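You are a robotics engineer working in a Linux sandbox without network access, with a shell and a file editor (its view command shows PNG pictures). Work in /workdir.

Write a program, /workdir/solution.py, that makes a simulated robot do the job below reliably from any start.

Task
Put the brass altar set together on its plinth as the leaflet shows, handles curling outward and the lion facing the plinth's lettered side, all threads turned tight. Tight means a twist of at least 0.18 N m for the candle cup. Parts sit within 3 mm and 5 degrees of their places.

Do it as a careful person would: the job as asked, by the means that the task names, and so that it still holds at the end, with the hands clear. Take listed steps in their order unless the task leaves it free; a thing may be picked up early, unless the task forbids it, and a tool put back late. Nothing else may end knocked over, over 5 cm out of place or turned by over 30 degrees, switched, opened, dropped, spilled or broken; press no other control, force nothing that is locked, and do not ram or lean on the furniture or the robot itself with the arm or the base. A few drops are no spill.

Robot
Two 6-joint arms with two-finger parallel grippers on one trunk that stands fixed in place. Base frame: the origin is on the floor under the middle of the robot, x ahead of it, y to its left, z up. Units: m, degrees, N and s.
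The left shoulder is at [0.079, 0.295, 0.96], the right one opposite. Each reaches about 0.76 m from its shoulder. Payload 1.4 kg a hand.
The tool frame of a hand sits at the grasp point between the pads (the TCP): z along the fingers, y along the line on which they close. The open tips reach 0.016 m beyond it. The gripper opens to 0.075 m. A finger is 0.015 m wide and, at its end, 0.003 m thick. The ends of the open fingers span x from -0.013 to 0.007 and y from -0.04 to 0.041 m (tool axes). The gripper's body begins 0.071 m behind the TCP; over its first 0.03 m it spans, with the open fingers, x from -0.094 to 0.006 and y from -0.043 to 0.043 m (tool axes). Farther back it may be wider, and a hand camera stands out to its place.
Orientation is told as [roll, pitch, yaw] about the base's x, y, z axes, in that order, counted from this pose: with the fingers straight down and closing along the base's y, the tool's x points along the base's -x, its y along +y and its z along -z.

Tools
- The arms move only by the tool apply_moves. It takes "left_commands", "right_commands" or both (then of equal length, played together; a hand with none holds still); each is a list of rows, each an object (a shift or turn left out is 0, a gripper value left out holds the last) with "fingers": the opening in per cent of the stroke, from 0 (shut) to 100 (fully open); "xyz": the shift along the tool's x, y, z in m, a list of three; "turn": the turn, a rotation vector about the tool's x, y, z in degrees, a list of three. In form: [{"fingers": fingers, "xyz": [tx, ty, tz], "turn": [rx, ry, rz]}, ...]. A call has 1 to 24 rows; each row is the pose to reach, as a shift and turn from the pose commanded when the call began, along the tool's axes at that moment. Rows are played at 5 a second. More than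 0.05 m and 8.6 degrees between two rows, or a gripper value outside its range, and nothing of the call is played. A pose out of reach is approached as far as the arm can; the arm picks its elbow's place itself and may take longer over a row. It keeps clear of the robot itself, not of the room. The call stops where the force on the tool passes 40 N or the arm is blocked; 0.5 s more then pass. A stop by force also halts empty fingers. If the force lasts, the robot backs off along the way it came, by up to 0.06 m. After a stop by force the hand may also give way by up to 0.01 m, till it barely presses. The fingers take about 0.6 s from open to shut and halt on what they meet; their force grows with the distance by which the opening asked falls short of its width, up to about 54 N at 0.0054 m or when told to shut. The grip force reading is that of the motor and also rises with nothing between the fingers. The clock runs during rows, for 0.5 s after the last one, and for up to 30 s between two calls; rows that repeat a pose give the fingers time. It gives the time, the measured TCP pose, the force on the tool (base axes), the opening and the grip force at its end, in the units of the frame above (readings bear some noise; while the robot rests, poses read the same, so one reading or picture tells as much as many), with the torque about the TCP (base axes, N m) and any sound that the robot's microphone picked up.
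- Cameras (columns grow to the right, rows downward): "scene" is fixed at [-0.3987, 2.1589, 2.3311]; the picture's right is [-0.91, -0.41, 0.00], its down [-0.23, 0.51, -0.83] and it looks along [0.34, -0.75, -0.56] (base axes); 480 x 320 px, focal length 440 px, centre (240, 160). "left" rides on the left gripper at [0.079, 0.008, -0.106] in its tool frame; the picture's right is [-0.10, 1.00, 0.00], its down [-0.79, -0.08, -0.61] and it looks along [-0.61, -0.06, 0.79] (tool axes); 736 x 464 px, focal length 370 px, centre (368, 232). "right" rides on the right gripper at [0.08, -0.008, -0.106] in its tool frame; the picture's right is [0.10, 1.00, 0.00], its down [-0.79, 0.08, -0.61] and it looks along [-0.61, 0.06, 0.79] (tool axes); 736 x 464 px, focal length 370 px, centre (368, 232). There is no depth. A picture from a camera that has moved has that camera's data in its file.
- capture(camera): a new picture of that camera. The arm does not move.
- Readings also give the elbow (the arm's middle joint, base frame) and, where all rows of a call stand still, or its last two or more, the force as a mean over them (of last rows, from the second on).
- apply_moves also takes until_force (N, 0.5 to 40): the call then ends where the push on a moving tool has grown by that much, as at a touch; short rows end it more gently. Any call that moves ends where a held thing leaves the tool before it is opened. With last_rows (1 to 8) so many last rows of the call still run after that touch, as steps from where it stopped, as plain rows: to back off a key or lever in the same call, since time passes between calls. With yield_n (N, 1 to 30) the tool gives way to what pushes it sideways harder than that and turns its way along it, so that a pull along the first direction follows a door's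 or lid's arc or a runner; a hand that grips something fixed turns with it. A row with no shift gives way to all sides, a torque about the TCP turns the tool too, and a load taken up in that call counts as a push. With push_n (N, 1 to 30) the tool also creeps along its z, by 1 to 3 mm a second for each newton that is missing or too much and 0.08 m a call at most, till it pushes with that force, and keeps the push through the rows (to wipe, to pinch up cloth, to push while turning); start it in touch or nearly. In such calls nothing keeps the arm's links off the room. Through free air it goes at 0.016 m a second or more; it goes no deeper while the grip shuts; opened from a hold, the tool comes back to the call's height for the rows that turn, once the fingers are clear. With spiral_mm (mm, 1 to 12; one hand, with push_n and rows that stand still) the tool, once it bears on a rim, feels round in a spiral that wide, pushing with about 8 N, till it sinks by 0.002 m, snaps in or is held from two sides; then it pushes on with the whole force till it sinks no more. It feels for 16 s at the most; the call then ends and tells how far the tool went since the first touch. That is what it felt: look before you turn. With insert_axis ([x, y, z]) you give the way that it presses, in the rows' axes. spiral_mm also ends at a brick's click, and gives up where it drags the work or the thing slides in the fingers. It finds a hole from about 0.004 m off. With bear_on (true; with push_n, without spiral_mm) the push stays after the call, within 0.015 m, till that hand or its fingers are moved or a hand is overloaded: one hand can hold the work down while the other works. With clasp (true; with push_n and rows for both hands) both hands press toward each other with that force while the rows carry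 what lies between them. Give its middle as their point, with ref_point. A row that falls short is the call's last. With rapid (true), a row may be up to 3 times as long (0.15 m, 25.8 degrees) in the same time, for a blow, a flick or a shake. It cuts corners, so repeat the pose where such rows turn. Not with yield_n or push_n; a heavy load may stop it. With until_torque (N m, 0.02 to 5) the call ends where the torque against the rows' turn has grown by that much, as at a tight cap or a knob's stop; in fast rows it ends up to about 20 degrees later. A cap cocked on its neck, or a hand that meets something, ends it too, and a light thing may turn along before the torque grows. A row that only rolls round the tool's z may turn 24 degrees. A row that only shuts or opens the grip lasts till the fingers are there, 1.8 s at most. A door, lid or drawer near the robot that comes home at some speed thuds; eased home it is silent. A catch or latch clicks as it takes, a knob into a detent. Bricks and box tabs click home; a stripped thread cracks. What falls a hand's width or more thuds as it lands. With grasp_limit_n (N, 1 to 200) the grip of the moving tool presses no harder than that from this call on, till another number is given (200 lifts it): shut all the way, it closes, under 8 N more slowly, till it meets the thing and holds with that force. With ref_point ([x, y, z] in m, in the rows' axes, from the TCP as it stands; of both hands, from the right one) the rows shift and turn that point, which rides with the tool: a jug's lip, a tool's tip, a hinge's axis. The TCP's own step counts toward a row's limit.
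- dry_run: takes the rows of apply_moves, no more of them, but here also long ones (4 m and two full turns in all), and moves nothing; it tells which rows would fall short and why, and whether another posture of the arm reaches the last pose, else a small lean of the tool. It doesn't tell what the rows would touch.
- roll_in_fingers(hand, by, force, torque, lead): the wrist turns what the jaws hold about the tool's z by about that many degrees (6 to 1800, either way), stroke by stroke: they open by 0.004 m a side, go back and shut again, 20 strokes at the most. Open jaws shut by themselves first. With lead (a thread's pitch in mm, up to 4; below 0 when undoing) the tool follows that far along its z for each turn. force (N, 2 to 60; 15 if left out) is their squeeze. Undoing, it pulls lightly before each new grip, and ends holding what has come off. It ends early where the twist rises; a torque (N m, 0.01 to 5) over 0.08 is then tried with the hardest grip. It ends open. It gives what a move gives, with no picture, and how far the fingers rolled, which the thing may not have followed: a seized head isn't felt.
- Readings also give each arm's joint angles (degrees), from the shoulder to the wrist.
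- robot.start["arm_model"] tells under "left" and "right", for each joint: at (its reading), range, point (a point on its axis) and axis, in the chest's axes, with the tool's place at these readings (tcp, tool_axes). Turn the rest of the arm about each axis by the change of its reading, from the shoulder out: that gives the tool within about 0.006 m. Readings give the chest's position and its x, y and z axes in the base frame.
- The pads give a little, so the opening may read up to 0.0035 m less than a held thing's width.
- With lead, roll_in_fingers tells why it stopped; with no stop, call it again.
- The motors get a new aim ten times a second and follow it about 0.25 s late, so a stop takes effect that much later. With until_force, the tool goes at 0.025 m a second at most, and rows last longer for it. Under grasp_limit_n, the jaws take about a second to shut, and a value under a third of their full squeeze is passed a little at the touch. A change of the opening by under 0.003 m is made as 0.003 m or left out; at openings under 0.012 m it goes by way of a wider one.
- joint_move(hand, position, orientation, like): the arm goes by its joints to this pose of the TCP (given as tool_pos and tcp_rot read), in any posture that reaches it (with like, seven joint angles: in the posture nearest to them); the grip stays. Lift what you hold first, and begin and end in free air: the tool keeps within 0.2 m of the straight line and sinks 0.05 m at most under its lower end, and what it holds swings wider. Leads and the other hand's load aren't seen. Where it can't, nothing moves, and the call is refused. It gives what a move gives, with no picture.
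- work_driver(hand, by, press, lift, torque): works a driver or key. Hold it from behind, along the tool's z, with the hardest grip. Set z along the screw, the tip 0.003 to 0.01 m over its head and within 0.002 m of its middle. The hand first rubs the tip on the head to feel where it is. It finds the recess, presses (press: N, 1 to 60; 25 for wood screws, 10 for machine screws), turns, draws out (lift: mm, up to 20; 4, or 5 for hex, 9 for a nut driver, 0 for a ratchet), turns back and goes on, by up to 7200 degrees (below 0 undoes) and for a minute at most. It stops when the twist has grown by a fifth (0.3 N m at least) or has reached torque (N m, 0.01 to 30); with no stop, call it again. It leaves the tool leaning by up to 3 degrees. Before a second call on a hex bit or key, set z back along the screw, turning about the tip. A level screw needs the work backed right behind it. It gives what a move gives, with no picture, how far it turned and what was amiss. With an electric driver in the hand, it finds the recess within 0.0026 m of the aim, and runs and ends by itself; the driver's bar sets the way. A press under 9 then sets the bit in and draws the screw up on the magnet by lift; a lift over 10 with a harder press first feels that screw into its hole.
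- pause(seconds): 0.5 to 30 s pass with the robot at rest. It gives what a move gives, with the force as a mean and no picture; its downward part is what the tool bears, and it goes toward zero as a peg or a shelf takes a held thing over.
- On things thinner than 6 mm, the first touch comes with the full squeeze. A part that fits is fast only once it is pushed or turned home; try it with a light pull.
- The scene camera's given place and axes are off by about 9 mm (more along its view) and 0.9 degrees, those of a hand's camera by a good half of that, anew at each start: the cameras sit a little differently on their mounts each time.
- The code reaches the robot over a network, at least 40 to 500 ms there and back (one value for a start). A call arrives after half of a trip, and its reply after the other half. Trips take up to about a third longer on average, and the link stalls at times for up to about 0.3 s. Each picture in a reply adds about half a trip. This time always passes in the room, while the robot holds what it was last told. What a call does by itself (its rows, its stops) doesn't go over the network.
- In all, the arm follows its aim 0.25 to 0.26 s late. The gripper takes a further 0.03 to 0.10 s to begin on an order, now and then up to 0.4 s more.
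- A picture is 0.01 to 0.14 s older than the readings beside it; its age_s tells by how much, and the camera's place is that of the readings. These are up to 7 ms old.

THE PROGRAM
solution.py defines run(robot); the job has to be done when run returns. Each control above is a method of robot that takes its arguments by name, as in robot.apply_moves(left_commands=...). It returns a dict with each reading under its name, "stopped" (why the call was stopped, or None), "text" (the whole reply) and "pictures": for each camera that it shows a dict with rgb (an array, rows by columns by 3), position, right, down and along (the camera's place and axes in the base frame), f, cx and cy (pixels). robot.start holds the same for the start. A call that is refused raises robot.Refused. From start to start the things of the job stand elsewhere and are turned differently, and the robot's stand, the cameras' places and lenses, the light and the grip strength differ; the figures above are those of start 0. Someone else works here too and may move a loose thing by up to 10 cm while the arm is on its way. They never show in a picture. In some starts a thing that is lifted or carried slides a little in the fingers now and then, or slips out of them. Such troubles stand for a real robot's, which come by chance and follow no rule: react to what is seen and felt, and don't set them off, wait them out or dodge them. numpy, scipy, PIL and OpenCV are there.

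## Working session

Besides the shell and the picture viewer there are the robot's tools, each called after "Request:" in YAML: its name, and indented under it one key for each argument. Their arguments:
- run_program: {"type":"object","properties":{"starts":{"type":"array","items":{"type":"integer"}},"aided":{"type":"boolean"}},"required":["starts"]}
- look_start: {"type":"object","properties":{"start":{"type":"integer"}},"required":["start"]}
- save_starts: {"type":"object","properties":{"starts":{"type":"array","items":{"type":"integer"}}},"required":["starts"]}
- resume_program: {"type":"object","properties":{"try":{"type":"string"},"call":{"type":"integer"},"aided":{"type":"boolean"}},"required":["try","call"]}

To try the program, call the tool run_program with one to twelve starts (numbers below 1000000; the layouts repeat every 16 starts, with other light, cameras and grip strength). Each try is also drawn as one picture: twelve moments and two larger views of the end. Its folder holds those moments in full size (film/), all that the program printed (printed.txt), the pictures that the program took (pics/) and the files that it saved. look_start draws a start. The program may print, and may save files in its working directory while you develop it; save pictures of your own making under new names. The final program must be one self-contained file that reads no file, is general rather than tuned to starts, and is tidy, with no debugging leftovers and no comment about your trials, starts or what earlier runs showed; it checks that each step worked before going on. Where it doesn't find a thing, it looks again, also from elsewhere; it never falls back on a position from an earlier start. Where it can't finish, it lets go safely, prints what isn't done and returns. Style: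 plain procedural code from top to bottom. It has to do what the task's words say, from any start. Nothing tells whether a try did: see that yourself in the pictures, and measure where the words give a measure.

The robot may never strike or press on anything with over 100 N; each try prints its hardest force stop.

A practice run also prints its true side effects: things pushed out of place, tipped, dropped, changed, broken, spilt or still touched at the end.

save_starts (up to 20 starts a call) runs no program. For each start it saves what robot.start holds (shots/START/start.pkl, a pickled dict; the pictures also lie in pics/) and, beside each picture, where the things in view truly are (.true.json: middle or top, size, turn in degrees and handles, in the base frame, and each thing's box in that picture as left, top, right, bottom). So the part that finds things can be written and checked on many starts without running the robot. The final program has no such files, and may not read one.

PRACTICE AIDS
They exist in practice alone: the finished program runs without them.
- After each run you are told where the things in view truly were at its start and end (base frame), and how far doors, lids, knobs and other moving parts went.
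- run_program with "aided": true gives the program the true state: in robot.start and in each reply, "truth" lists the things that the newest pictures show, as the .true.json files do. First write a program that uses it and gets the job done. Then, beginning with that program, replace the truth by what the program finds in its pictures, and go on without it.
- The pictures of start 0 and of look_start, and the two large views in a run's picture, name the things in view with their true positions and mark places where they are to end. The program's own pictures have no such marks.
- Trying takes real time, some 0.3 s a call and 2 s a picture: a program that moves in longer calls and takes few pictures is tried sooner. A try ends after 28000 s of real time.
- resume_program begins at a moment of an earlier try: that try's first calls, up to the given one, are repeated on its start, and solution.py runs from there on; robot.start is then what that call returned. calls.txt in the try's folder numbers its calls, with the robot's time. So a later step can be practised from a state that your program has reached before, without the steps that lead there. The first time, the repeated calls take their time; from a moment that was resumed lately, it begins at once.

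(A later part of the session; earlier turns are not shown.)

```bash
cd /workdir; cat dev/p8_skills.py
```

```text
# ---------------------------------------------------------------- watching the work

NEARBY = np.eye(6) * np.radians(0.45) ** 2
IN_HAND = spread(2.5, 1.5, 2.5, 2.5, 4, 2.5)
LYING = spread(3, 3, 0.5, 0.6, 0.6, 2.5)
SEATED = spread(0.7, 0.7, 0.5, 0.5, 0.5, 1.5)
ANYHOW = spread(2.5, 2.5, 2.5, 2.5, 2.5, 4)


def looseness(name):
    """How far a thing may be from where it is thought to be."""
    parent = FRAMES[name]["parent"]
    return IN_HAND if parent in SIDES else LYING if parent == "table" else SEATED


def search(views, ground, focus, cov, scale):
    """Bring the looking arms, then the part in focus, then the arm that holds it near to what the views show."""
    holder, group = FRAMES[focus]["parent"], with_riders(focus)
    for view in views:
        seek([view], ground, {view["hand"]: NEARBY}, scale, 300, 5)
    seek([view for view in views if view["hand"] == holder] or views, group, {focus: cov}, 2 * scale, 400, 6)
    if holder in SIDES and len(views) > 1:
        seek(views, ground + group, {holder: NEARBY}, scale, 300, 5)


def observe(hands, focus, wide=False, cov=None):
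    """Correct the looking arms and the things in sight by fresh pictures. Returns what fit does.

    A wide look starts from several guesses and keeps the one that agrees best."""
    views, cov = [look(hand) for hand in hands], looseness(focus) if cov is None else cov
    dump(views, focus, (wide, cov), globals())  # DEV
    near = [name for name in known() if np.linalg.norm((world(name) - world(focus))[:3, 3]) < 0.22]
    ground = [name for name in near if lineage(name)[-1] == "table" and focus not in lineage(name)]
    free = {**{hand: NEARBY for hand in hands}, **{name: looseness(name) for name in ground}, focus: cov}
    before, results = snapshot(), []
    for scale in (0, 0.6, 1.0, 2.0) if wide else (0,):
        roll_back(before)
        if scale >= 1:
            nudge_all(hands, -np.array([FRAMES[hand]["drift"] for hand in hands]))
        if scale:
            search(views, ground + PLINTH, focus, cov, scale)
        found = fit(views, ground + with_riders(focus) + PLINTH, free, (4.0, 2.5, 1.6, 1.0))
        strain = sum(FRAMES[name]["drift"] @ np.linalg.solve(free[name], FRAMES[name]["drift"]) for name in free)
        score = agreement(found) + 0.5 * found[focus][0] + 0.3 * found[focus][2] - 0.001 * strain
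        results.append((score, found, snapshot()))
        if len(results) > 1 and not any(share < 0.65 and count > 30 for share, count, _ in found.values()):
            break
    _, found, frames = max(results, key=lambda result: result[0])
    roll_back(frames)
    trace("  see", np.array([r[0] for r in results]), " ".join("%s %.2f/%d" % (n, f[0], f[1]) for n, f in found.items() if f[1]), *[np.degrees(FRAMES[h]["drift"]) for h in hands], FRAMES[focus]["drift"] * [1e3, 1e3, 1e3, 57, 57, 57])  # DEV
    snap(views, focus, globals())  # DEV
    return found


def amiss(found, name, least=40):
    """Whether a fit had enough of a thing in view to tell that it is not there, nor what sits on it."""
    riders = [share for part, (share, count, _) in found.items() if name in lineage(part)[1:] and count > 25]
    return name in found and found[name][1] > least and max(riders + [found[name][0]]) < 0.45


def make_sure(hands, name, base=None, wide=False, cov=None):
    """Observe a part. It is lost, or what it is to sit on, if a second and wider look misses it too."""
    before = snapshot()
    for wider in (wide, True):
        found = observe(hands, name, wider, cov)
        if not amiss(found, name, 10) and not amiss(found, base):
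            return
        roll_back(before)
    raise Lost(name if amiss(found, name, 10) else base, "is not where it should be")


def watch(hand, target, tools):
    """Bring the other hand's camera to see where a hand works. Returns the hands that can look."""
    T = watching_pose(other(hand), target, np.array(tools))
    if T is None:
        return [hand]
    travel(other(hand), T)
    return [hand, other(hand)]


# ---------------------------------------------------------------- taking and releasing


def holds(hand):
    return abs(ARMS[hand]["opening"] - ARMS[hand]["width"]) < 0.0055 and ARMS[hand]["opening"] > 0.002


def approach(hand, name, aim, width):
    """Bring open fingers round a part; aim gives the tool's pose for the part as it is seen."""
    move_fingers(hand, opening_for(width))
    travel(hand, aim() @ shift(z=-BACK_OFF))
    for back in (BACK_OFF, 0.024):
        settle(hand, aim() @ shift(z=-back), 0.004)
        before = aim()
        make_sure([hand], name, wide=back == BACK_OFF)
        if gap(before, aim())[0] > 0.008:
            raise Setback("the %s is not quite where it was" % name)
    for back in (0.018, 0.006):
        settle(hand, aim() @ shift(z=-back), 0.0015, 2)
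    settle(hand, aim(), 0.0012, 3)
    trace("grasp error", to_twist(inverse(aim()) @ world(hand)) * [1e3, 1e3, 1e3, 57, 57, 57])  # DEV


def grip_on(hand, name, width):
    ARMS[hand]["width"] = width
    move_fingers(hand, 0)
    trace("closed", 1e3 * ARMS[hand]["opening"], 1e3 * width, STATE["reply"][hand + "_grasp_force"])  # DEV
    if not holds(hand):
        let_go(hand)
        raise Setback("the fingers did not close on the %s" % name)
    ARMS[hand]["width"] = max(width, ARMS[hand]["opening"])


def take(name, grip):
    """Grip a part, from where it lies or from the other hand."""
    hand, grasp, giver = grip["hand"], grip["grasp"], FRAMES[name]["parent"]
    if giver not in SIDES:
        park(other(hand))
    STATE["failures"].append((name, hand, grip["listed"]))
    approach(hand, name, lambda: world(name) @ grasp, grip["width"])
    grip_on(hand, name, grip["width"])
    STATE["failures"].pop()
    T = world(name)
    put(name, shift(*(inverse(world(hand)) @ T @ grasp)[1, 3] * -world(hand)[:3, 1]) @ T, hand)
    if giver in SIDES:
        let_go(giver)
    else:
        glide(hand, shift(z=0.025) @ world(hand), 0.008)
    check_held([hand], name)


def check_held(hands, name):
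    """See how a part sits in the fingers of the first hand; a heavy one may have swung round between them."""
    hand, before = hands[0], FRAMES[name]["rel"]
    if not holds(hand):
        raise Lost(name, "has left the fingers")
    try:
        make_sure(hands, name, wide=True)
    except Lost:
        swung = shift(z=0.007) @ turn("y", np.array([-50, -35, -22, -10, 10, 22, 35, 50])) @ shift(z=-0.007)
        if best_fit([look(hand)], name, world(hand) @ swung @ before, 4 * IN_HAND)[0] < 0.6:
            put(name, world(hand) @ before, hand)
            raise
    put(name, world(name), hand)
    distance, degrees = gap(before, FRAMES[name]["rel"])
    if distance > 0.012 or degrees > 9:
        raise Setback("the %s has slid in the fingers" % name)


def let_go(hand):
    """Open the fingers and draw them back."""
    move_fingers(hand, opening_for(ARMS[hand]["width"]))
    start = world(hand)
    glide(hand, start @ shift(z=-0.016), 0.006)
    glide(hand, start @ shift(z=-BACK_OFF))


def release(hands, name):
    """Let a part go and see where it has come to rest."""
    put(name, world(name), "table")
    let_go(hands[0])
    make_sure(hands, name, wide=True, cov=ANYHOW)
    put(name, world(name), "table")


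# ---------------------------------------------------------------- setting down and seating


def tool_for(name, T):
    return T @ inverse(FRAMES[name]["rel"])


def lower(hand, name, T, clear, beyond=0.006, circles=()):
    """Lower a held part in small steps that keep it over a pose, till the soft arm's lag tells that it bears.

    Down to the height clear it is in free air. Where it bears too high, it is led round in circles of these radii."""
    aim, bias, bearing, circles = world(name), 0.0, 0, list(circles)
    ARMS[hand].pop("aimed", None)
    for _ in range(70):
        now, ring = world(name), []
        off, lag = (now - T)[:3, 3], (now - aim)[2, 3] - bias
        free = off[2] > clear and lag < 0.006
        bias, bearing = np.clip(bias + 0.5 * lag * free, -0.003, 0.003), (bearing + 1) * (lag > 0.0028 and not free)
        trace("  lower", off * 1e3, lag * 1e3, gap(now, T)[1], STATE["reply"][hand + "_ft_force"])  # DEV
        if off[2] < -beyond or bearing > 1 and (off[2] < 0.0015 or not circles):
            break
        step = 0.0035 if off[2] > clear + 0.01 or 0.006 < off[2] < clear - 0.01 else 0.002
        if free and off[2] < clear + 0.002 and np.hypot(*off[:2]) > 0.0008:
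            step = 0.0004
        gain = 0.45 if free else 0.3 if bearing else 0.15
        R = Rotation.from_rotvec(gain * to_twist(T @ inverse(now))[3:]).as_matrix()
        aim = pose(R @ aim[:3, :3], aim[:3, 3] - np.r_[gain * off[:2], step if free else min(step, 0.0045 - lag)])
        if bearing > 1:
            ring = [shift(*apply(turn("z", a), [circles[0], 0, 0])) @ aim for a in range(0, 361, 40)]
            circles.pop(0)
        if play(hand, tool_for(name, np.array(ring + [aim])), heed=0):
            raise Setback("the %s met something on its way down" % name)
    play(hand, [tool_for(name, shift(z=max(lag - 0.001, 0)) @ aim)], heed=0)


def set_down(hand, name, T):
    """Put a held part on the table."""
    travel(hand, tool_for(name, shift(z=0.02) @ T))
    check_held([hand], name)
    lower(hand, name, T, 0.005)
    release([hand], name)
    lay_down(name)


def draw_nearer(name, hand, T, pull):
    """Press shut fingers on a low part and draw it over the table."""
    centre = MODELS[PARTS[name]]["centre"]
    before = apply(world(name), centre)
    park(other(hand))
    move_fingers(hand, 0)
    travel(hand, shift(z=0.02) @ T)
    settle(hand, shift(z=0.02) @ T, 0.003)
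    make_sure([hand], name, wide=True)
    if np.linalg.norm(apply(world(name), centre) - before) > 0.008:
        raise Setback("the %s is not quite where it was" % name)
    STATE["doubted"].add(name)
    lower(hand, hand + " palm", shift(*apply(world(name), centre) - before) @ T, 0.004, 0.005)
    pressed = shift(z=-0.006) @ world(hand)
    play(hand, between(pressed, shift(*pull) @ pressed, 0.003), heed=0)
    glide(hand, shift(z=0.025) @ world(hand), 0.008)
    put(name, shift(*0.75 * pull) @ world(name), "table")


def height_at_rest(name):
    """A candle cup stays on top of its thread until it is screwed down."""
    return 0.005 * (PARTS[name] == "candle cup")


def height_over_place(name):
    return (inverse(goal_of(name)) @ world(name))[2, 3]


def proper_pose(name):
    """A part's place; for a candle cup, at the height that it has reached on its thread."""
    return goal_of(name) @ shift(z=np.clip(height_over_place(name), 0, height_at_rest(name)))


def sits_well(name):
    kind, T = PARTS[name], proper_pose(name)
    centre, like = MODELS[kind]["centre"], T @ symmetries(kind)
    degrees = lean(inverse(T) @ world(name)) if FOLDS[kind] > 4 else min(gap(world(name), P)[1] for P in like)
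    trace("  misfit", name, 1e3 * (apply(world(name), centre) - apply(T, centre)), degrees)  # DEV
    return np.linalg.norm(apply(world(name), centre) - apply(T, centre)) < 0.003 and degrees < 3.5


def count_as_seated(name):
    put(name, proper_pose(name), PLACES[name][0])
    STATE["tight"].discard(name)


def seat(hand, name, T):
    """Lower a held part into its place, feeling for it anew if it stays on the rim, and let it go there."""
    parent, _, depth = PLACES[name]
    rel, random = inverse(world(parent)) @ T, STATE["random"]
    rest, miss = height_at_rest(name), np.zeros(2)

    def aim(height):
        return shift(z=height) @ world(parent) @ rel
    above = tool_for(name, aim(depth + 0.016))
    park(other(hand))
    travel(hand, above)
    hands = watch(hand, aim(depth)[:3, 3], [tool_for(name, aim(depth)), above, tool_for(name, T) @ shift(z=-BACK_OFF)])
    check_held(hands, name)
    for attempt in range(5):
        settle(hand, tool_for(name, aim(depth + 0.01)), 0.003, 2)
        if not holds(hand):
            raise Lost(name, "has left the fingers")
        make_sure(hands, name, parent)
        lower(hand, name, shift(*random.normal(-miss, 0.0002 * attempt)) @ aim(rest), depth - rest + 0.0012,
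              circles=(0.0015, 0.002, 0.0027))
        observe(hands, name)
        trace("seated?", (world(name) - aim(rest))[:3, 3] * 1e3, gap(world(name), aim(0))[1])  # DEV
        off = (world(name) - aim(rest))[:3, 3]
        if off[2] < 0.0025:
            break
        miss = np.clip(0.7 * miss + 0.6 * off[:2], -0.0015, 0.0015)
        glide(hand, shift(z=(aim(depth + 0.016) - world(name))[2, 3]) @ world(hand), 0.005)
        check_held(hands, name)
    else:
        raise Setback("the %s does not go into its place" % name)
    release(hands, name)
    trace("PLACED", name)  # DEV
    if not sits_well(name):
        raise Setback("the %s does not sit well" % name)
    count_as_seated(name)


# ---------------------------------------------------------------- screwing

# The twist that counts as tight, in N m: read twice in a row, or once.
TIGHT, SURELY_TIGHT = 0.26, 0.38
# A stroke is aimed this much too low, so that the candlestick's foot stays down in its frame.
PRESS = 0.004


def twist(hand):
    return STATE["reply"][hand + "_ft_torque"][2]


def eased(start, end):
    """Angles in runs of 24 rows that begin and end gently, so that the soft arm keeps to its way."""
    runs = int(abs(end - start) / 80) + 1
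    return start + (end - start) * (np.arange(runs)[:, None] + np.sin(np.arange(1, 25) * np.pi / 48) ** 2) / runs


def round_cup(name, tool, degrees, height=0.0):
    """A tool pose, given from a cup's foot, turned clockwise about the cup and raised."""
    return shift(*goal_of(name)[:3, 3]) @ shift(z=height) @ turn("z", -degrees) @ tool


def angle_from(hand, tool):
    """How far clockwise a hand stands from a tool pose."""
    return (heading(tool[:, 1]) - heading(world(hand)[:, 1]) + 50) % 360 - 50


def swing(hand, name, tool, end):
    """Lead open fingers round a cup, to an angle from that tool pose. Should one ride up on it, lift it off."""
    for poses in round_cup(name, tool, eased(angle_from(hand, tool), end)):
        if play(hand, poses) or (world(hand) - poses[-1])[2, 3] > 0.007:
            play(hand, [shift(z=0.003) @ world(hand)], heed=0)
            edge_away(hand)
            raise Setback("the %s hand met something on its way round the %s" % (hand, name))
        trace("  swung", 1e3 * (world(hand) - poses[-1])[:3, 3])  # DEV


def tighten(hand, name, idle, room):
    """Turn a gripped cup on in small steps, by room degrees at most.

    Tells whether the twist has grown enough over its idle reading."""
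    tool, twists = shift(*-goal_of(name)[:3, 3]) @ world(hand), [0.0]
    for T in round_cup(name, tool, np.arange(2, min(room, 30), 2)):
        glide(hand, T)
        trace("  twist", twist(hand), idle)  # DEV
        twists.append(twist(hand) - idle)
        if twists[-1] > SURELY_TIGHT or min(twists[-2:]) > TIGHT:
            return True
    return False


def screw_tight(name):
    """Turn a cup that rests on its stud down, stroke by stroke, till it is tight."""
    hand, tool, span, entry = best_stroke(name)
    if hand is None:
        raise Setback("no hand can turn the %s" % name)
    trace("SCREW", hand, span, 180 - lean(tool), entry)  # DEV
    park(other(hand))
    STATE["failures"].append((name, hand, tool))
    approach(hand, name, lambda: round_cup(name, tool, entry), CUP_ROOM)
    angles = eased(0, span).ravel()
    heights = np.r_[1 / 3, 2 / 3, np.ones(len(angles) - 5), 2 / 3, 1 / 3, 0] * -PRESS
    idle, tight = [0.04], False
    for count in range(2400 // span + 3):
        swing(hand, name, tool, 0)
        if count < 2:
            observe([hand], name)
        settle(hand, round_cup(name, tool, 0), 0.0015, 3)
        grip_on(hand, name, CUP_WIDTH)
        if play(hand, round_cup(name, tool, angles, heights), heed=0, until_torque=0.12):
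            tight = tighten(hand, name, np.median(idle), span - angle_from(hand, tool))
        else:
            idle.append(twist(hand))
        trace("  stroke", count, idle[-1], STATE["reply"][hand + "_ft_force"], 1e3 * (world(hand) - round_cup(name, tool, span))[:3, 3])  # DEV
        move_fingers(hand, opening_for(CUP_ROOM))
        if tight:
            break
    swing(hand, name, tool, entry)
    let_go(hand)
    put(name, goal_of(name), PLACES[name][0])
    observe([hand], name, cov=spread(0.5, 0.5, 3, 0.5, 0.5, 1))
    trace("SCREWED", name, tight, height_over_place(name) * 1e3)  # DEV
    if not tight or height_over_place(name) > 0.0025:
        raise Setback("the %s is not yet down and tight" % name)
    STATE["failures"].pop()
    STATE["tight"].add(name)
```

```bash
cd /workdir; cat dev/p7_plan.py
```

```text
# ---------------------------------------------------------------- grasps and plans

BACK_OFF = 0.055
REGRASP_COST, HANDOVER_COST = 1.0, 1.6
CUP_WIDTH, CUP_ROOM = 0.0295, 0.042
DRAW = 0.036


def about_axis(step=15, span=360):
    return turn("z", np.arange(0, span, step))


# For each kind of part, in mm: the point between the pads, frames whose y the fingers may close along, the width there
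# (None for a bent stem), the places (x, z) on the pads that may take it, and a cost for grips that hold less well.
SIDEWAYS = turn("z", np.array([90, 270]))
GRIPS = {
    "censer": [((0, 0, 88), about_axis(), 57, [(0, 7)], 0),
               ((0, 0, 58), combine(about_axis(180), shift(0.052), about_axis(180)), 14.8, [(0, 10)], 1.2),
               ((0, 0, 10), combine(turn("z", LEG_HEADINGS), shift(0.032), about_axis(45)), 11.5, [(0, 8)], 1.4)],
    "ash cup": [((0, 0, 40), np.eye(4), 58, [(0, 12), (3.5, 14)], 0),
                ((0, 0, 18), np.eye(4), 45, [(0, 7)], 0.1)],
    "handle": [((0.1, 0, 23), SIDEWAYS, None, [(0, 12), (4, 14)], 0.05),
               ((-2, 0, 36), SIDEWAYS, None, [(0, 12)], 0.1),
               ((-5, 0, 44), SIDEWAYS, None, [(0, 12)], 0.1),
               ((-6.3, 0, 52), SIDEWAYS, None, [(0, 12), (4, 14)], 0.05),
               ((-6, 0, 56), about_axis(180), 14, [(0, 8)], 0),
               ((-1, 0, 32), about_axis(180), 14, [(0, 8)], 0.05),
               ((8, 0, 78), about_axis(180), 15, [(0, 9)], 0.2)],
    "lid": [((0, -2, 53), SIDEWAYS, 20, [(0, 5)], 0),
            ((0, 0, 9.5), about_axis(), 58, [(2.5, 11.5)], 0.1)],
    "candlestick": [((0, 0, 83), about_axis(span=90), 15.6, [(0, 7)], 0),
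                    ((0, 0, 102), about_axis(span=90), 24, [(0, 7)], 0.45),
                    ((0, 0, 57), about_axis(span=90), 25, [(0, 7)], 0.25)],
    "drip pan": [((0, 0, 10), np.eye(4), 23.8, [(0, 11), (3, 13)], 0),
                 ((0, 0, 6.5), np.eye(4), 72, [(0, 9)], 1.0)],
    "candle cup": [((0, 0, 25), np.eye(4), 29.5, [(0, 7), (2, 11)], 0),
                   ((0, 0, 18.5), turn("x", 90), 37, [(0, 8), (0, 18)], 0.6)],
}


def opening_for(width):
    return min(STROKE, width + (0.016 if width > 0.012 else 0.008))


def snug(kind, centre, tools):
    """Tool poses on a bent stem, turned and shifted as the closing fingers align it, and their widths in mm."""
    T = centre @ turn("y", np.arange(-22, 23, 2))[:, None] @ tools
    x, y, z = np.moveaxis(apply(inverse(T), MODELS[kind]["p"]) / MM, -1, 0)
    back, front, inner = (np.interp(z, *np.array(FINGER)[:, [0, k]].T) for k in (1, 2, 3))
    plus, minus = (np.where((x > back) & (x < front) & (z < 16), k * y - inner, 0).max(-1) for k in (1, -1))
    best = (plus + minus).argmin(0), np.arange(len(tools))
    T, widths = T[best] @ shift(y=(plus - minus)[best] / 2 * MM), np.round((plus + minus)[best])
    return T[widths < 10.5], widths[widths < 10.5]


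def grasps_of(kind):
    """Tool poses in a part's frame at which the hand clears it, with their widths and costs."""
    model, grasps = MODELS[kind], []
    if "grasps" in model:
        return model["grasps"]
    pitches = turn("y", np.arange(0, 181, 5 if kind in ("ash cup", "drip pan", "candle cup") else 10))
    for point, frames, nominal, spots, cost in GRIPS[kind]:
        for x, z in spots:
            centre = shift(*np.array(point) * MM)
            T = combine(frames, pitches, about_axis(180), shift(-x * MM, 0, -z * MM))
            T, widths = (centre @ T, np.full(len(T), nominal)) if nominal else snug(kind, centre, T)
            for width in np.unique(widths):
                some, wide = T[widths == width], opening_for(width * MM)
                for opening, back, least in [(width * MM, 0, -1.6)] + [(wide, back, 0.8) for back in (0, 0.012, 0.03)]:
                    points, radii, extra = hand_spheres(opening)
                    room = model_distance(model, apply(some @ shift(z=-back), points).reshape(-1, 3))
                    some = some[(room.reshape(-1, len(radii)) - radii - 0.5 * extra * (least > 0)).min(1) > least * MM]
                extra = 0.04 * max(0, z - 10) + (0 if nominal else 0.08 * max(0, width - 7))
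                grasps += [(grasp, width * MM, cost + extra) for grasp in some]
    model["grasps"] = [np.array(column) for column in zip(*grasps)]
    return model["grasps"]


def grasps_on(name):
    """The grasps of a part's kind, at an infinite cost where something that sits on it is in the way."""
    tools, widths, costs = grasps_of(PARTS[name])
    points, radii, extra = hand_spheres(opening_for(widths.max()))
    riders = set(with_riders(name)) - {name}
    room = room_from_things(apply(world(name) @ tools, points), radii + extra, riders, furniture=False)
    return tools, widths, np.where(room.min(1) > 0, costs, np.inf)


def stance_costs(hand, tools, widths, name, lift):
    """What it costs a hand to come to each of the tool poses from behind, and to leave it upward."""
    costs = np.full(len(tools), np.inf)
    index = np.nonzero(solve_joints(hand, tools)[1] > 3)[0]
    T = tools[index]
    q, margin = solve_joints(hand, np.stack([T, T @ shift(z=-0.02), T @ shift(z=-BACK_OFF), shift(z=lift) @ T], 1))
    for width in np.unique(widths[index]):
        chosen = np.nonzero((widths[index] == width) & (margin.min(1) > 3))[0]
        for k in np.array_split(chosen, len(chosen) // 300 + 1) if len(chosen) else []:
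            room = clearance(hand, q[k].reshape(-1, 6), opening_for(width), None, [name], False).reshape(-1, 4).min(1)
            cost = 1.5 * np.exp((3 - margin[k].min(1)) / 5) + 1.5 * np.exp(-np.maximum(room, -0.002) / 0.0015)
            costs[index[k]] = np.where(room > -0.0005, cost, np.inf)
    return costs


def station_costs(name, poses, grasps, lift):
    """The cost of holding a part at each pose, for each of its like turns, each hand and each grasp."""
    tools, widths, costs = grasps
    like = symmetries(PARTS[name])
    result = np.full((len(poses), len(like), 2, len(tools)), np.inf)
    T = like[:, None] @ tools
    lowest = apply(poses[0] @ T, [(0.085, 0, -0.118), (-0.044, 0, -0.15)])[..., 2].min(-1)
    usable = np.nonzero(lowest > table_height() + 0.018)
    T = (poses[:, None] @ T[usable]).reshape(-1, 4, 4)
    for side, hand in enumerate(SIDES):
        cost = stance_costs(hand, T, np.tile(widths[usable[1]], len(poses)), name, lift)
        result[:, usable[0], side, usable[1]] = cost.reshape(len(poses), -1) + costs[usable[1]]
    return result.reshape(len(poses), len(like), -1)


def free_spots(name, count=9):
    """Roomy places on the table, within easy reach, to put a part down on."""
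    model = MODELS[PARTS[name]]
    radius = np.linalg.norm((model["hull"] - model["centre"])[:, :None if lean(world(name)) > 30 else 2], axis=1).max()
    spots = np.c_[CELLS[::4, ::4].reshape(-1, 2), np.full(CELLS[::4, ::4, 0].size, table_height())]
    spots = spots[(inside_table(spots) > radius + 0.025) & (np.abs(spots[:, 1]) < 0.52)]
    skins = np.vstack([apply(world(body), FRAMES[body]["model"]["skin"][::2]) for body in obstacles(name)])
    room = cKDTree(skins[:, :2]).query(spots[:, :2])[0] - radius
    reach = np.array([np.linalg.norm(spots[:, :2] - shoulder(hand)[:2, 3], axis=1) for hand in SIDES])
    worth = np.minimum(room, 0.05) - 0.35 * np.abs(reach.min(0) - 0.4) - 0.08 * reach.max(0)
    chosen = []
    for k in np.argsort(-worth):
        if len(chosen) < count and room[k] > 0.012 and all(np.linalg.norm(spots[k] - spot) > 0.08 for spot in chosen):
            chosen.append(spots[k])
    return chosen


def nearest_rest(name):
    like, up = symmetries(PARTS[name])[:, :3, :3], world(name)[2, :3]
    return max(MODELS[PARTS[name]]["rests"], key=lambda rest: (like @ rest[2, :3] @ up).max())


def with_regrasps(ends, table):
    """Least costs between each grip and the ends by way of putting the part down and taking it anew, and where."""
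    costs = ends
    for _ in range(3):
        through = table + REGRASP_COST + (table + costs).min(1, keepdims=True)
        costs = np.minimum(ends, through.min(0))
    return through.min(0), through.argmin(0)


def meeting(name, grips):
    """A pose in the air at which the left and the right hand can both hold a part by these (grasp, width)."""
    a, b = grips[0][0][:3, 2], grips[1][0][:3, 2]
    y = unit(b - a)
    x = unit(np.cross(y, grips[0][0][:3, :2] @ [1, 0.37]))
    middle = pose(np.array([x, y, np.cross(x, y)]).T, (grips[0][0] + grips[1][0])[:3, 3] / 2)
    places = shift(*np.meshgrid([0.34, 0.42, 0.5], [-0.15, 0, 0.12], table_height() + np.array([0.14, 0.21, 0.28])))
    places, slants = places.reshape(-1, 4, 4), np.arange(-50, 51, 25)
    poses = combine(places[inside_table(places[:, :3, 3]) > 0.03], turn("z", slants), turn("x", slants),
                    turn("y", np.arange(0, 360, 20)), inverse(middle))
    costs = 2 * (apply(poses, middle[None, :3, 3])[:, 0, 2] - table_height())
    for hand, (grasp, _) in zip(SIDES, grips):
        margin = solve_joints(hand, poses @ grasp)[1]
        poses, costs = poses[margin > 6], (costs + 0.3 * ramp(margin, 30, 6))[margin > 6]
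    poses, costs = poses[np.argsort(costs)[:150]], np.sort(costs)[:150]
    for hand, (grasp, width) in zip(SIDES, grips):
        k = np.isfinite(costs)
        costs[k] += stance_costs(hand, poses[k] @ grasp, np.full(k.sum(), width), name, 0.01)
    for k in np.argsort(costs)[:6]:
        arms = [arm_spheres(hand, solve_joints(hand, poses[k] @ grasp)[0][None], opening_for(width))
                for hand, (grasp, width) in zip(SIDES, grips)]
        room = room_from_things(apply(poses[k], coarse_skin(PARTS[name])), 0.0, obstacles(name)).min()
        if costs[k] < 2 and room > 0.025 and room_between_arms(*arms[0], *arms[1]).min() > 0:
            return poses[k]
    return None


def best_handover(name, grasps, before, after, bound):
    """The cheapest way to pass a part between the hands: giver's grip, taker's grip and grasp, and the part's pose."""
    tools, widths, _ = grasps
    count, like = len(tools), symmetries(PARTS[name])[::1 + FOLDS[PARTS[name]] // 12]
    total = before[:, None] + after + HANDOVER_COST
    total[:count, :count] = total[count:, count:] = np.inf
    givers, takers = np.nonzero(total < bound)
    tried = 0
    for k in np.argsort(total[givers, takers])[:6000]:
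        giver, taker = givers[k] % count, takers[k] % count
        turned = like @ tools[taker]
        turned = turned[turned[:, :3, 2] @ tools[giver][:3, 2] < 0.3]
        if not len(turned):
            continue
        (mine, r, e), (theirs, s, f) = (hand_spheres(opening_for(widths[n])) for n in (giver, taker))
        apart = np.linalg.norm(apply(turned, theirs)[:, :, None] - apply(tools[giver], mine), axis=3)
        room = (apart - (r + e) - (s + f)[:, None]).min((1, 2))
        if room.max() > 0.004:
            grips = [(tools[giver], widths[giver]), (turned[room.argmax()], widths[taker])]
            T, tried = meeting(name, grips if givers[k] < count else grips[::-1]), tried + 1
            if T is not None:
                return givers[k], takers[k], grips[1][0], T
            if tried > 60:
                break
    return None


def goal_of(name):
    return world(PLACES[name][0]) @ PLACES[name][1]


def taking_costs(name):
    """The cost of each grip on a part as it lies; grips that have failed cost more."""
    costs = station_costs(name, world(name)[None], grasps_on(name), 0.025)[0]
    tools = grasps_of(PARTS[name])[0]
    for failed, hand, grasp in STATE["failures"]:
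        near = (np.abs(tools - grasp)[:, :3, 3].max(1) < 0.012) & (np.abs(tools - grasp)[:, :3, :3].max((1, 2)) < 0.4)
        costs = costs + 0.6 * (failed == name) * np.concatenate([near & (side == hand) for side in SIDES])
    return costs


def plan(name, start=None):
    """The first move of the cheapest way to bring a part to its place: who takes it how, and where to.

    With start, the costs of taking it, the first move only sets it down at a better spot."""
    kind, holder, like, aside = PARTS[name], FRAMES[name]["parent"], symmetries(PARTS[name]), start is not None
    grasps = grasps_on(name)
    if holder in SIDES:
        extra = (inverse(FRAMES[name]["rel"]), ARMS[holder]["width"], 0.0)
        grasps = [np.concatenate([column, [value]]) for column, value in zip(grasps, extra)]
        start = np.full((1, 2 * len(grasps[0])), np.inf)
        start[0, len(grasps[0]) * (1 + (holder == "right")) - 1] = 0
    elif not aside:
        start = taking_costs(name)
    count = len(grasps[0])
    narrow = (grasps[0], grasps[1] - 0.003 * (grasps[1] < 0.012), grasps[2])
    goal = station_costs(name, goal_of(name)[None], narrow, PLACES[name][2] + 0.015)[0]
    goal = goal + np.tile(0.3 * np.abs(lean(grasps[0]) - 145) / 45, 2)
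    ends, handover, through = goal.min(0), None, np.full(2 * count, np.inf)
    if aside or (start.min(0) + ends).min() > REGRASP_COST + 0.4:
        rests = [rest for rest in MODELS[kind]["rests"]
                 if lean(rest) < 1 and kind != "handle" or rest is nearest_rest(name) and with_riders(name) == [name]]
        poses = [combine(shift(*np.transpose(free_spots(name))), headings(kind, rest, 20)) for rest in rests]
        stations = np.concatenate([station_costs(name, some, grasps, 0.025) for some in poses])
        poses, table = np.concatenate(poses), stations.min(1)
        through, spot = with_regrasps(ends, table)
        before, after = np.minimum(start.min(0), with_regrasps(start.min(0), table)[0]), np.minimum(ends, through)
        handover = best_handover(name, grasps, before, after, (start.min(0) + (through if aside else after)).min())
        if handover:
            ends = np.where(np.arange(2 * count) == handover[0], HANDOVER_COST + after[handover[1]], np.inf)
            through, spot = with_regrasps(ends, table)
    ends = ends + (np.inf if aside else 0)
    total = start.min(0) + np.minimum(ends, through)
    n = total.argmin()
    turned = like[start[:, n].argmin()]
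    move = dict(cost=total[n], grip=grip_of(grasps, n, turned))
    if through[n] < ends[n]:
        return dict(move, to="table", pose=poses[spot[n]] @ like[stations[spot[n], :, n].argmin()] @ inverse(turned))
    if handover:
        taker = dict(grip_of(grasps, handover[1], turned), grasp=turned @ handover[2])
        return dict(move, to="other hand", pose=handover[3] @ inverse(turned), taker=taker)
    return dict(move, to="place", pose=goal_of(name) @ like[goal[:, n].argmin()] @ inverse(turned))


def grip_of(grasps, n, turned):
    side, k = divmod(n, len(grasps[0]))
    return dict(hand=list(SIDES)[side], grasp=turned @ grasps[0][k], width=grasps[1][k], listed=grasps[0][k])


def plan_ahead(name, earlier):
    """A move that fetches a part which the earlier parts, once in place, would put out of reach; or None.

    Its cost is infinite where the part can be taken neither now nor then."""
    now, frames = taking_costs(name), snapshot()
    for part in earlier:
        put(part, goal_of(part), PLACES[part][0])
    later = taking_costs(name).min()
    FRAMES.update({"former " + part: frames[part] for part in earlier})
    move = plan(name, now) if later > now.min() + 0.7 else None
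    for part in earlier:
        del FRAMES["former " + part]
    roll_back(frames)
    if not np.isfinite(min(now.min(), later)):
        return dict(cost=np.inf)
    return move if move and np.isfinite(move["cost"]) else None


def pressing_poses(hand, name, azimuth):
    """Poses at which shut fingers, pointing toward an azimuth, rest on the far side of a part; and their costs."""
    model, W, (points, radii, _) = MODELS[PARTS[name]], world(name), hand_spheres(0)
    tilt, roll, past = (x.ravel() for x in np.meshgrid(np.arange(25, 76, 5), np.arange(-105, 106, 15), [12, 18, 24]))
    tools = shift(*apply(W, model["centre"])) @ turn("z", azimuth) @ shift(x=past * MM) @ leaning(0, tilt, roll)
    tools = tools @ shift(z=-0.016)
    near = solve_joints(hand, shift(z=0.02) @ tools)[1] > 3
    tools, costs = tools[near], (0.02 * tilt - 0.04 * past)[near]
    for _ in range(45):
        gaps = model_distance(model, apply(inverse(W) @ tools, points).reshape(-1, 3)).reshape(-1, len(radii)) - radii
        tools[gaps.min(1) < 0, 2, 3] += MM
    touching = (gaps.min(1) < 1.5 * MM) & (points[gaps.argmin(1), 2] > -0.02)
    return tools[touching], costs[touching]


def drawing_stroke(name):
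    """A hand, its pose with shut fingers on top of a low part, and the shift that draws it to a handier place."""
    model, W, best = MODELS[PARTS[name]], world(name), (np.inf, None, None, None)
    centre, rolls = apply(W, model["centre"]), FOLDS[PARTS[name]] > 4 and abs(W[2, 2]) < 0.5
    for hand in SIDES if centre[2] < table_height() + 0.022 else ():
        for azimuth in heading(centre - shoulder(hand)[:3, 3]) + np.arange(-90, 91, 15):
            tools, costs = pressing_poses(hand, name, azimuth)
            pull = apply(turn("z", azimuth), [-DRAW, 0, 0])
            stations = np.array([shift(z=0.02), shift(z=-0.005), shift(*pull - 0.005 * UP)])
            q, margin = solve_joints(hand, stations @ tools[:, None])
            good = margin.min(1) > 2
            good[good] = clearance(hand, q[good].reshape(-1, 6), 0, None, [name], False).reshape(-1, 3).min(1) > 0
            there = shift(*pull) @ W
            skin = apply(there, model["skin"])
            free = room_from_things(skin, 0.0, obstacles(name), False).min() > 0.003 and inside_table(skin).min() > 0.02
            if free and good.any():
                k = np.nonzero(good)[0][costs[good].argmin()]
                cost = costs[k] + min(station_costs(name, there[None], grasps_of(PARTS[name]), 0.025).min(), 2) \
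                    + 30 * min(np.linalg.norm((there - shoulder(side))[:2, 3]) for side in SIDES) \
                    + 2 * rolls * abs(np.sin(2 * np.radians(azimuth - heading(W[:, 2]))))
                best = min(best, (cost, hand, tools[k], pull), key=lambda stroke: stroke[0])
    return best[1:]


def seated(name):
    return name in FRAMES and FRAMES[name]["parent"] == PLACES[name][0]


def pair_off():
    """Of two like loose parts, the one farther along the plinth's x goes to the place on that side."""
    for first in [name for name in PARTS if name.endswith("1")]:
        second = first[:-1] + "2"
        if all(name in FRAMES and FRAMES[name]["parent"] == "table" for name in (first, second)):
            if (inverse(world("plinth")) @ (world(first) - world(second)))[0, 3] < 0:
                FRAMES[first], FRAMES[second] = FRAMES[second], FRAMES[first]


def best_stroke(name):
    """The best clockwise stroke round a cup: the hand, its first pose from the cup's foot, the stroke's angle, and
    the angle at which the hand comes and goes."""
    best, foot = (-np.inf, None, None, None, None), shift(*goal_of(name)[:3, 3])
    for hand in SIDES:
        azimuths = heading((foot - shoulder(hand))[:3, 3]) + np.arange(128, -129, -4)
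        for tilt in range(0, 81, 10):
            tools = shift(z=0.0275) @ leaning(azimuths, tilt) @ shift(z=-0.007)
            q, margin = solve_joints(hand, foot @ tools)
            free = (margin > 7) & (clearance(hand, q, opening_for(CUP_ROOM), None, [name], False) > 0.002)
            costs = stance_costs(hand, foot @ tools, np.full(len(tools), CUP_ROOM), name, 0.0)
            failed = sum((part, side) == (name, hand) and abs(lean(grasp) - lean(tools[0])) < 1
                         for part, side, grasp in STATE["failures"])
            for first, last in np.nonzero(np.diff(np.r_[0, free, 0]))[0].reshape(-1, 2):
                entry = np.argmin(costs[first:last] + 0.001 * np.arange(last - first))
                worth = min(4 * (last - first), 190) - 0.5 * tilt - 30 * costs[first + entry] - 25 * failed
                if last - first > 4:
                    best = max(best, (worth, hand, tools[first], 4 * (last - first - 1), 4 * entry), key=lambda s: s[0])
    return best[1:]


def watching_pose(hand, target, tools):
    """Where a hand's camera sees a target point well, across the other hand's view and clear of its tool poses."""
    worker, lens = other(hand), FRAMES[hand + " camera"]["rel"][:3, 3]
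    there, sizes = arm_spheres(worker, solve_joints(worker, tools)[0], STROKE, carried(worker))
    turns = leaning(*np.meshgrid(np.arange(0, 360, 15), np.arange(0, 91, 15), np.arange(-90, 91, 30)))
    poses = combine(shift(*target), turns, pose(p=-lens - np.outer([0.21, 0.25, 0.3, 0.36], [-0.36, 0, 0.93])))
    q, margin = solve_joints(hand, poses)
    poses, q = poses[margin > 10], q[margin > 10]
    rays = apply(poses, lens[None])[:, 0] - target
    costs = 1.2 * (unit(rays) @ unit(apply(tools[0], FRAMES[worker + " camera"]["rel"][:3, 3]) - target)) ** 2
    costs += 4 * np.linalg.norm(rays, axis=1) + 1.5 * np.maximum(0.45 - unit(rays)[:, 2], 0)
    sight = target + unit(rays)[:, None] * np.arange(0.04, 0.2, 0.01)[:, None]
    room = np.minimum(room_from_things(sight, 0.0, obstacles(*PLINTH), False),
                      room_between(sight, 0.0, there[0], sizes))
    costs, tried = costs + 1.2 * ramp(room.min(1), 0.02, -0.005), 0
    for k in np.argsort(costs)[:400]:
        points, radii = arm_spheres(hand, q[k][None], ARMS[hand]["opening"])
        if room_between_arms(points, radii, there, sizes).min() > 0.02 \
                and clearance(hand, q[k][None], ARMS[hand]["opening"], mind_other=False)[0] > 0.02:
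            trace("  watch", costs[k], np.linalg.norm(rays[k]), unit(rays[k]), room[k].min())  # DEV
            tried += 1
            if find_path(hand, poses[k]) is not None:
                return poses[k]
            if tried > 5:
                break
    return None
```

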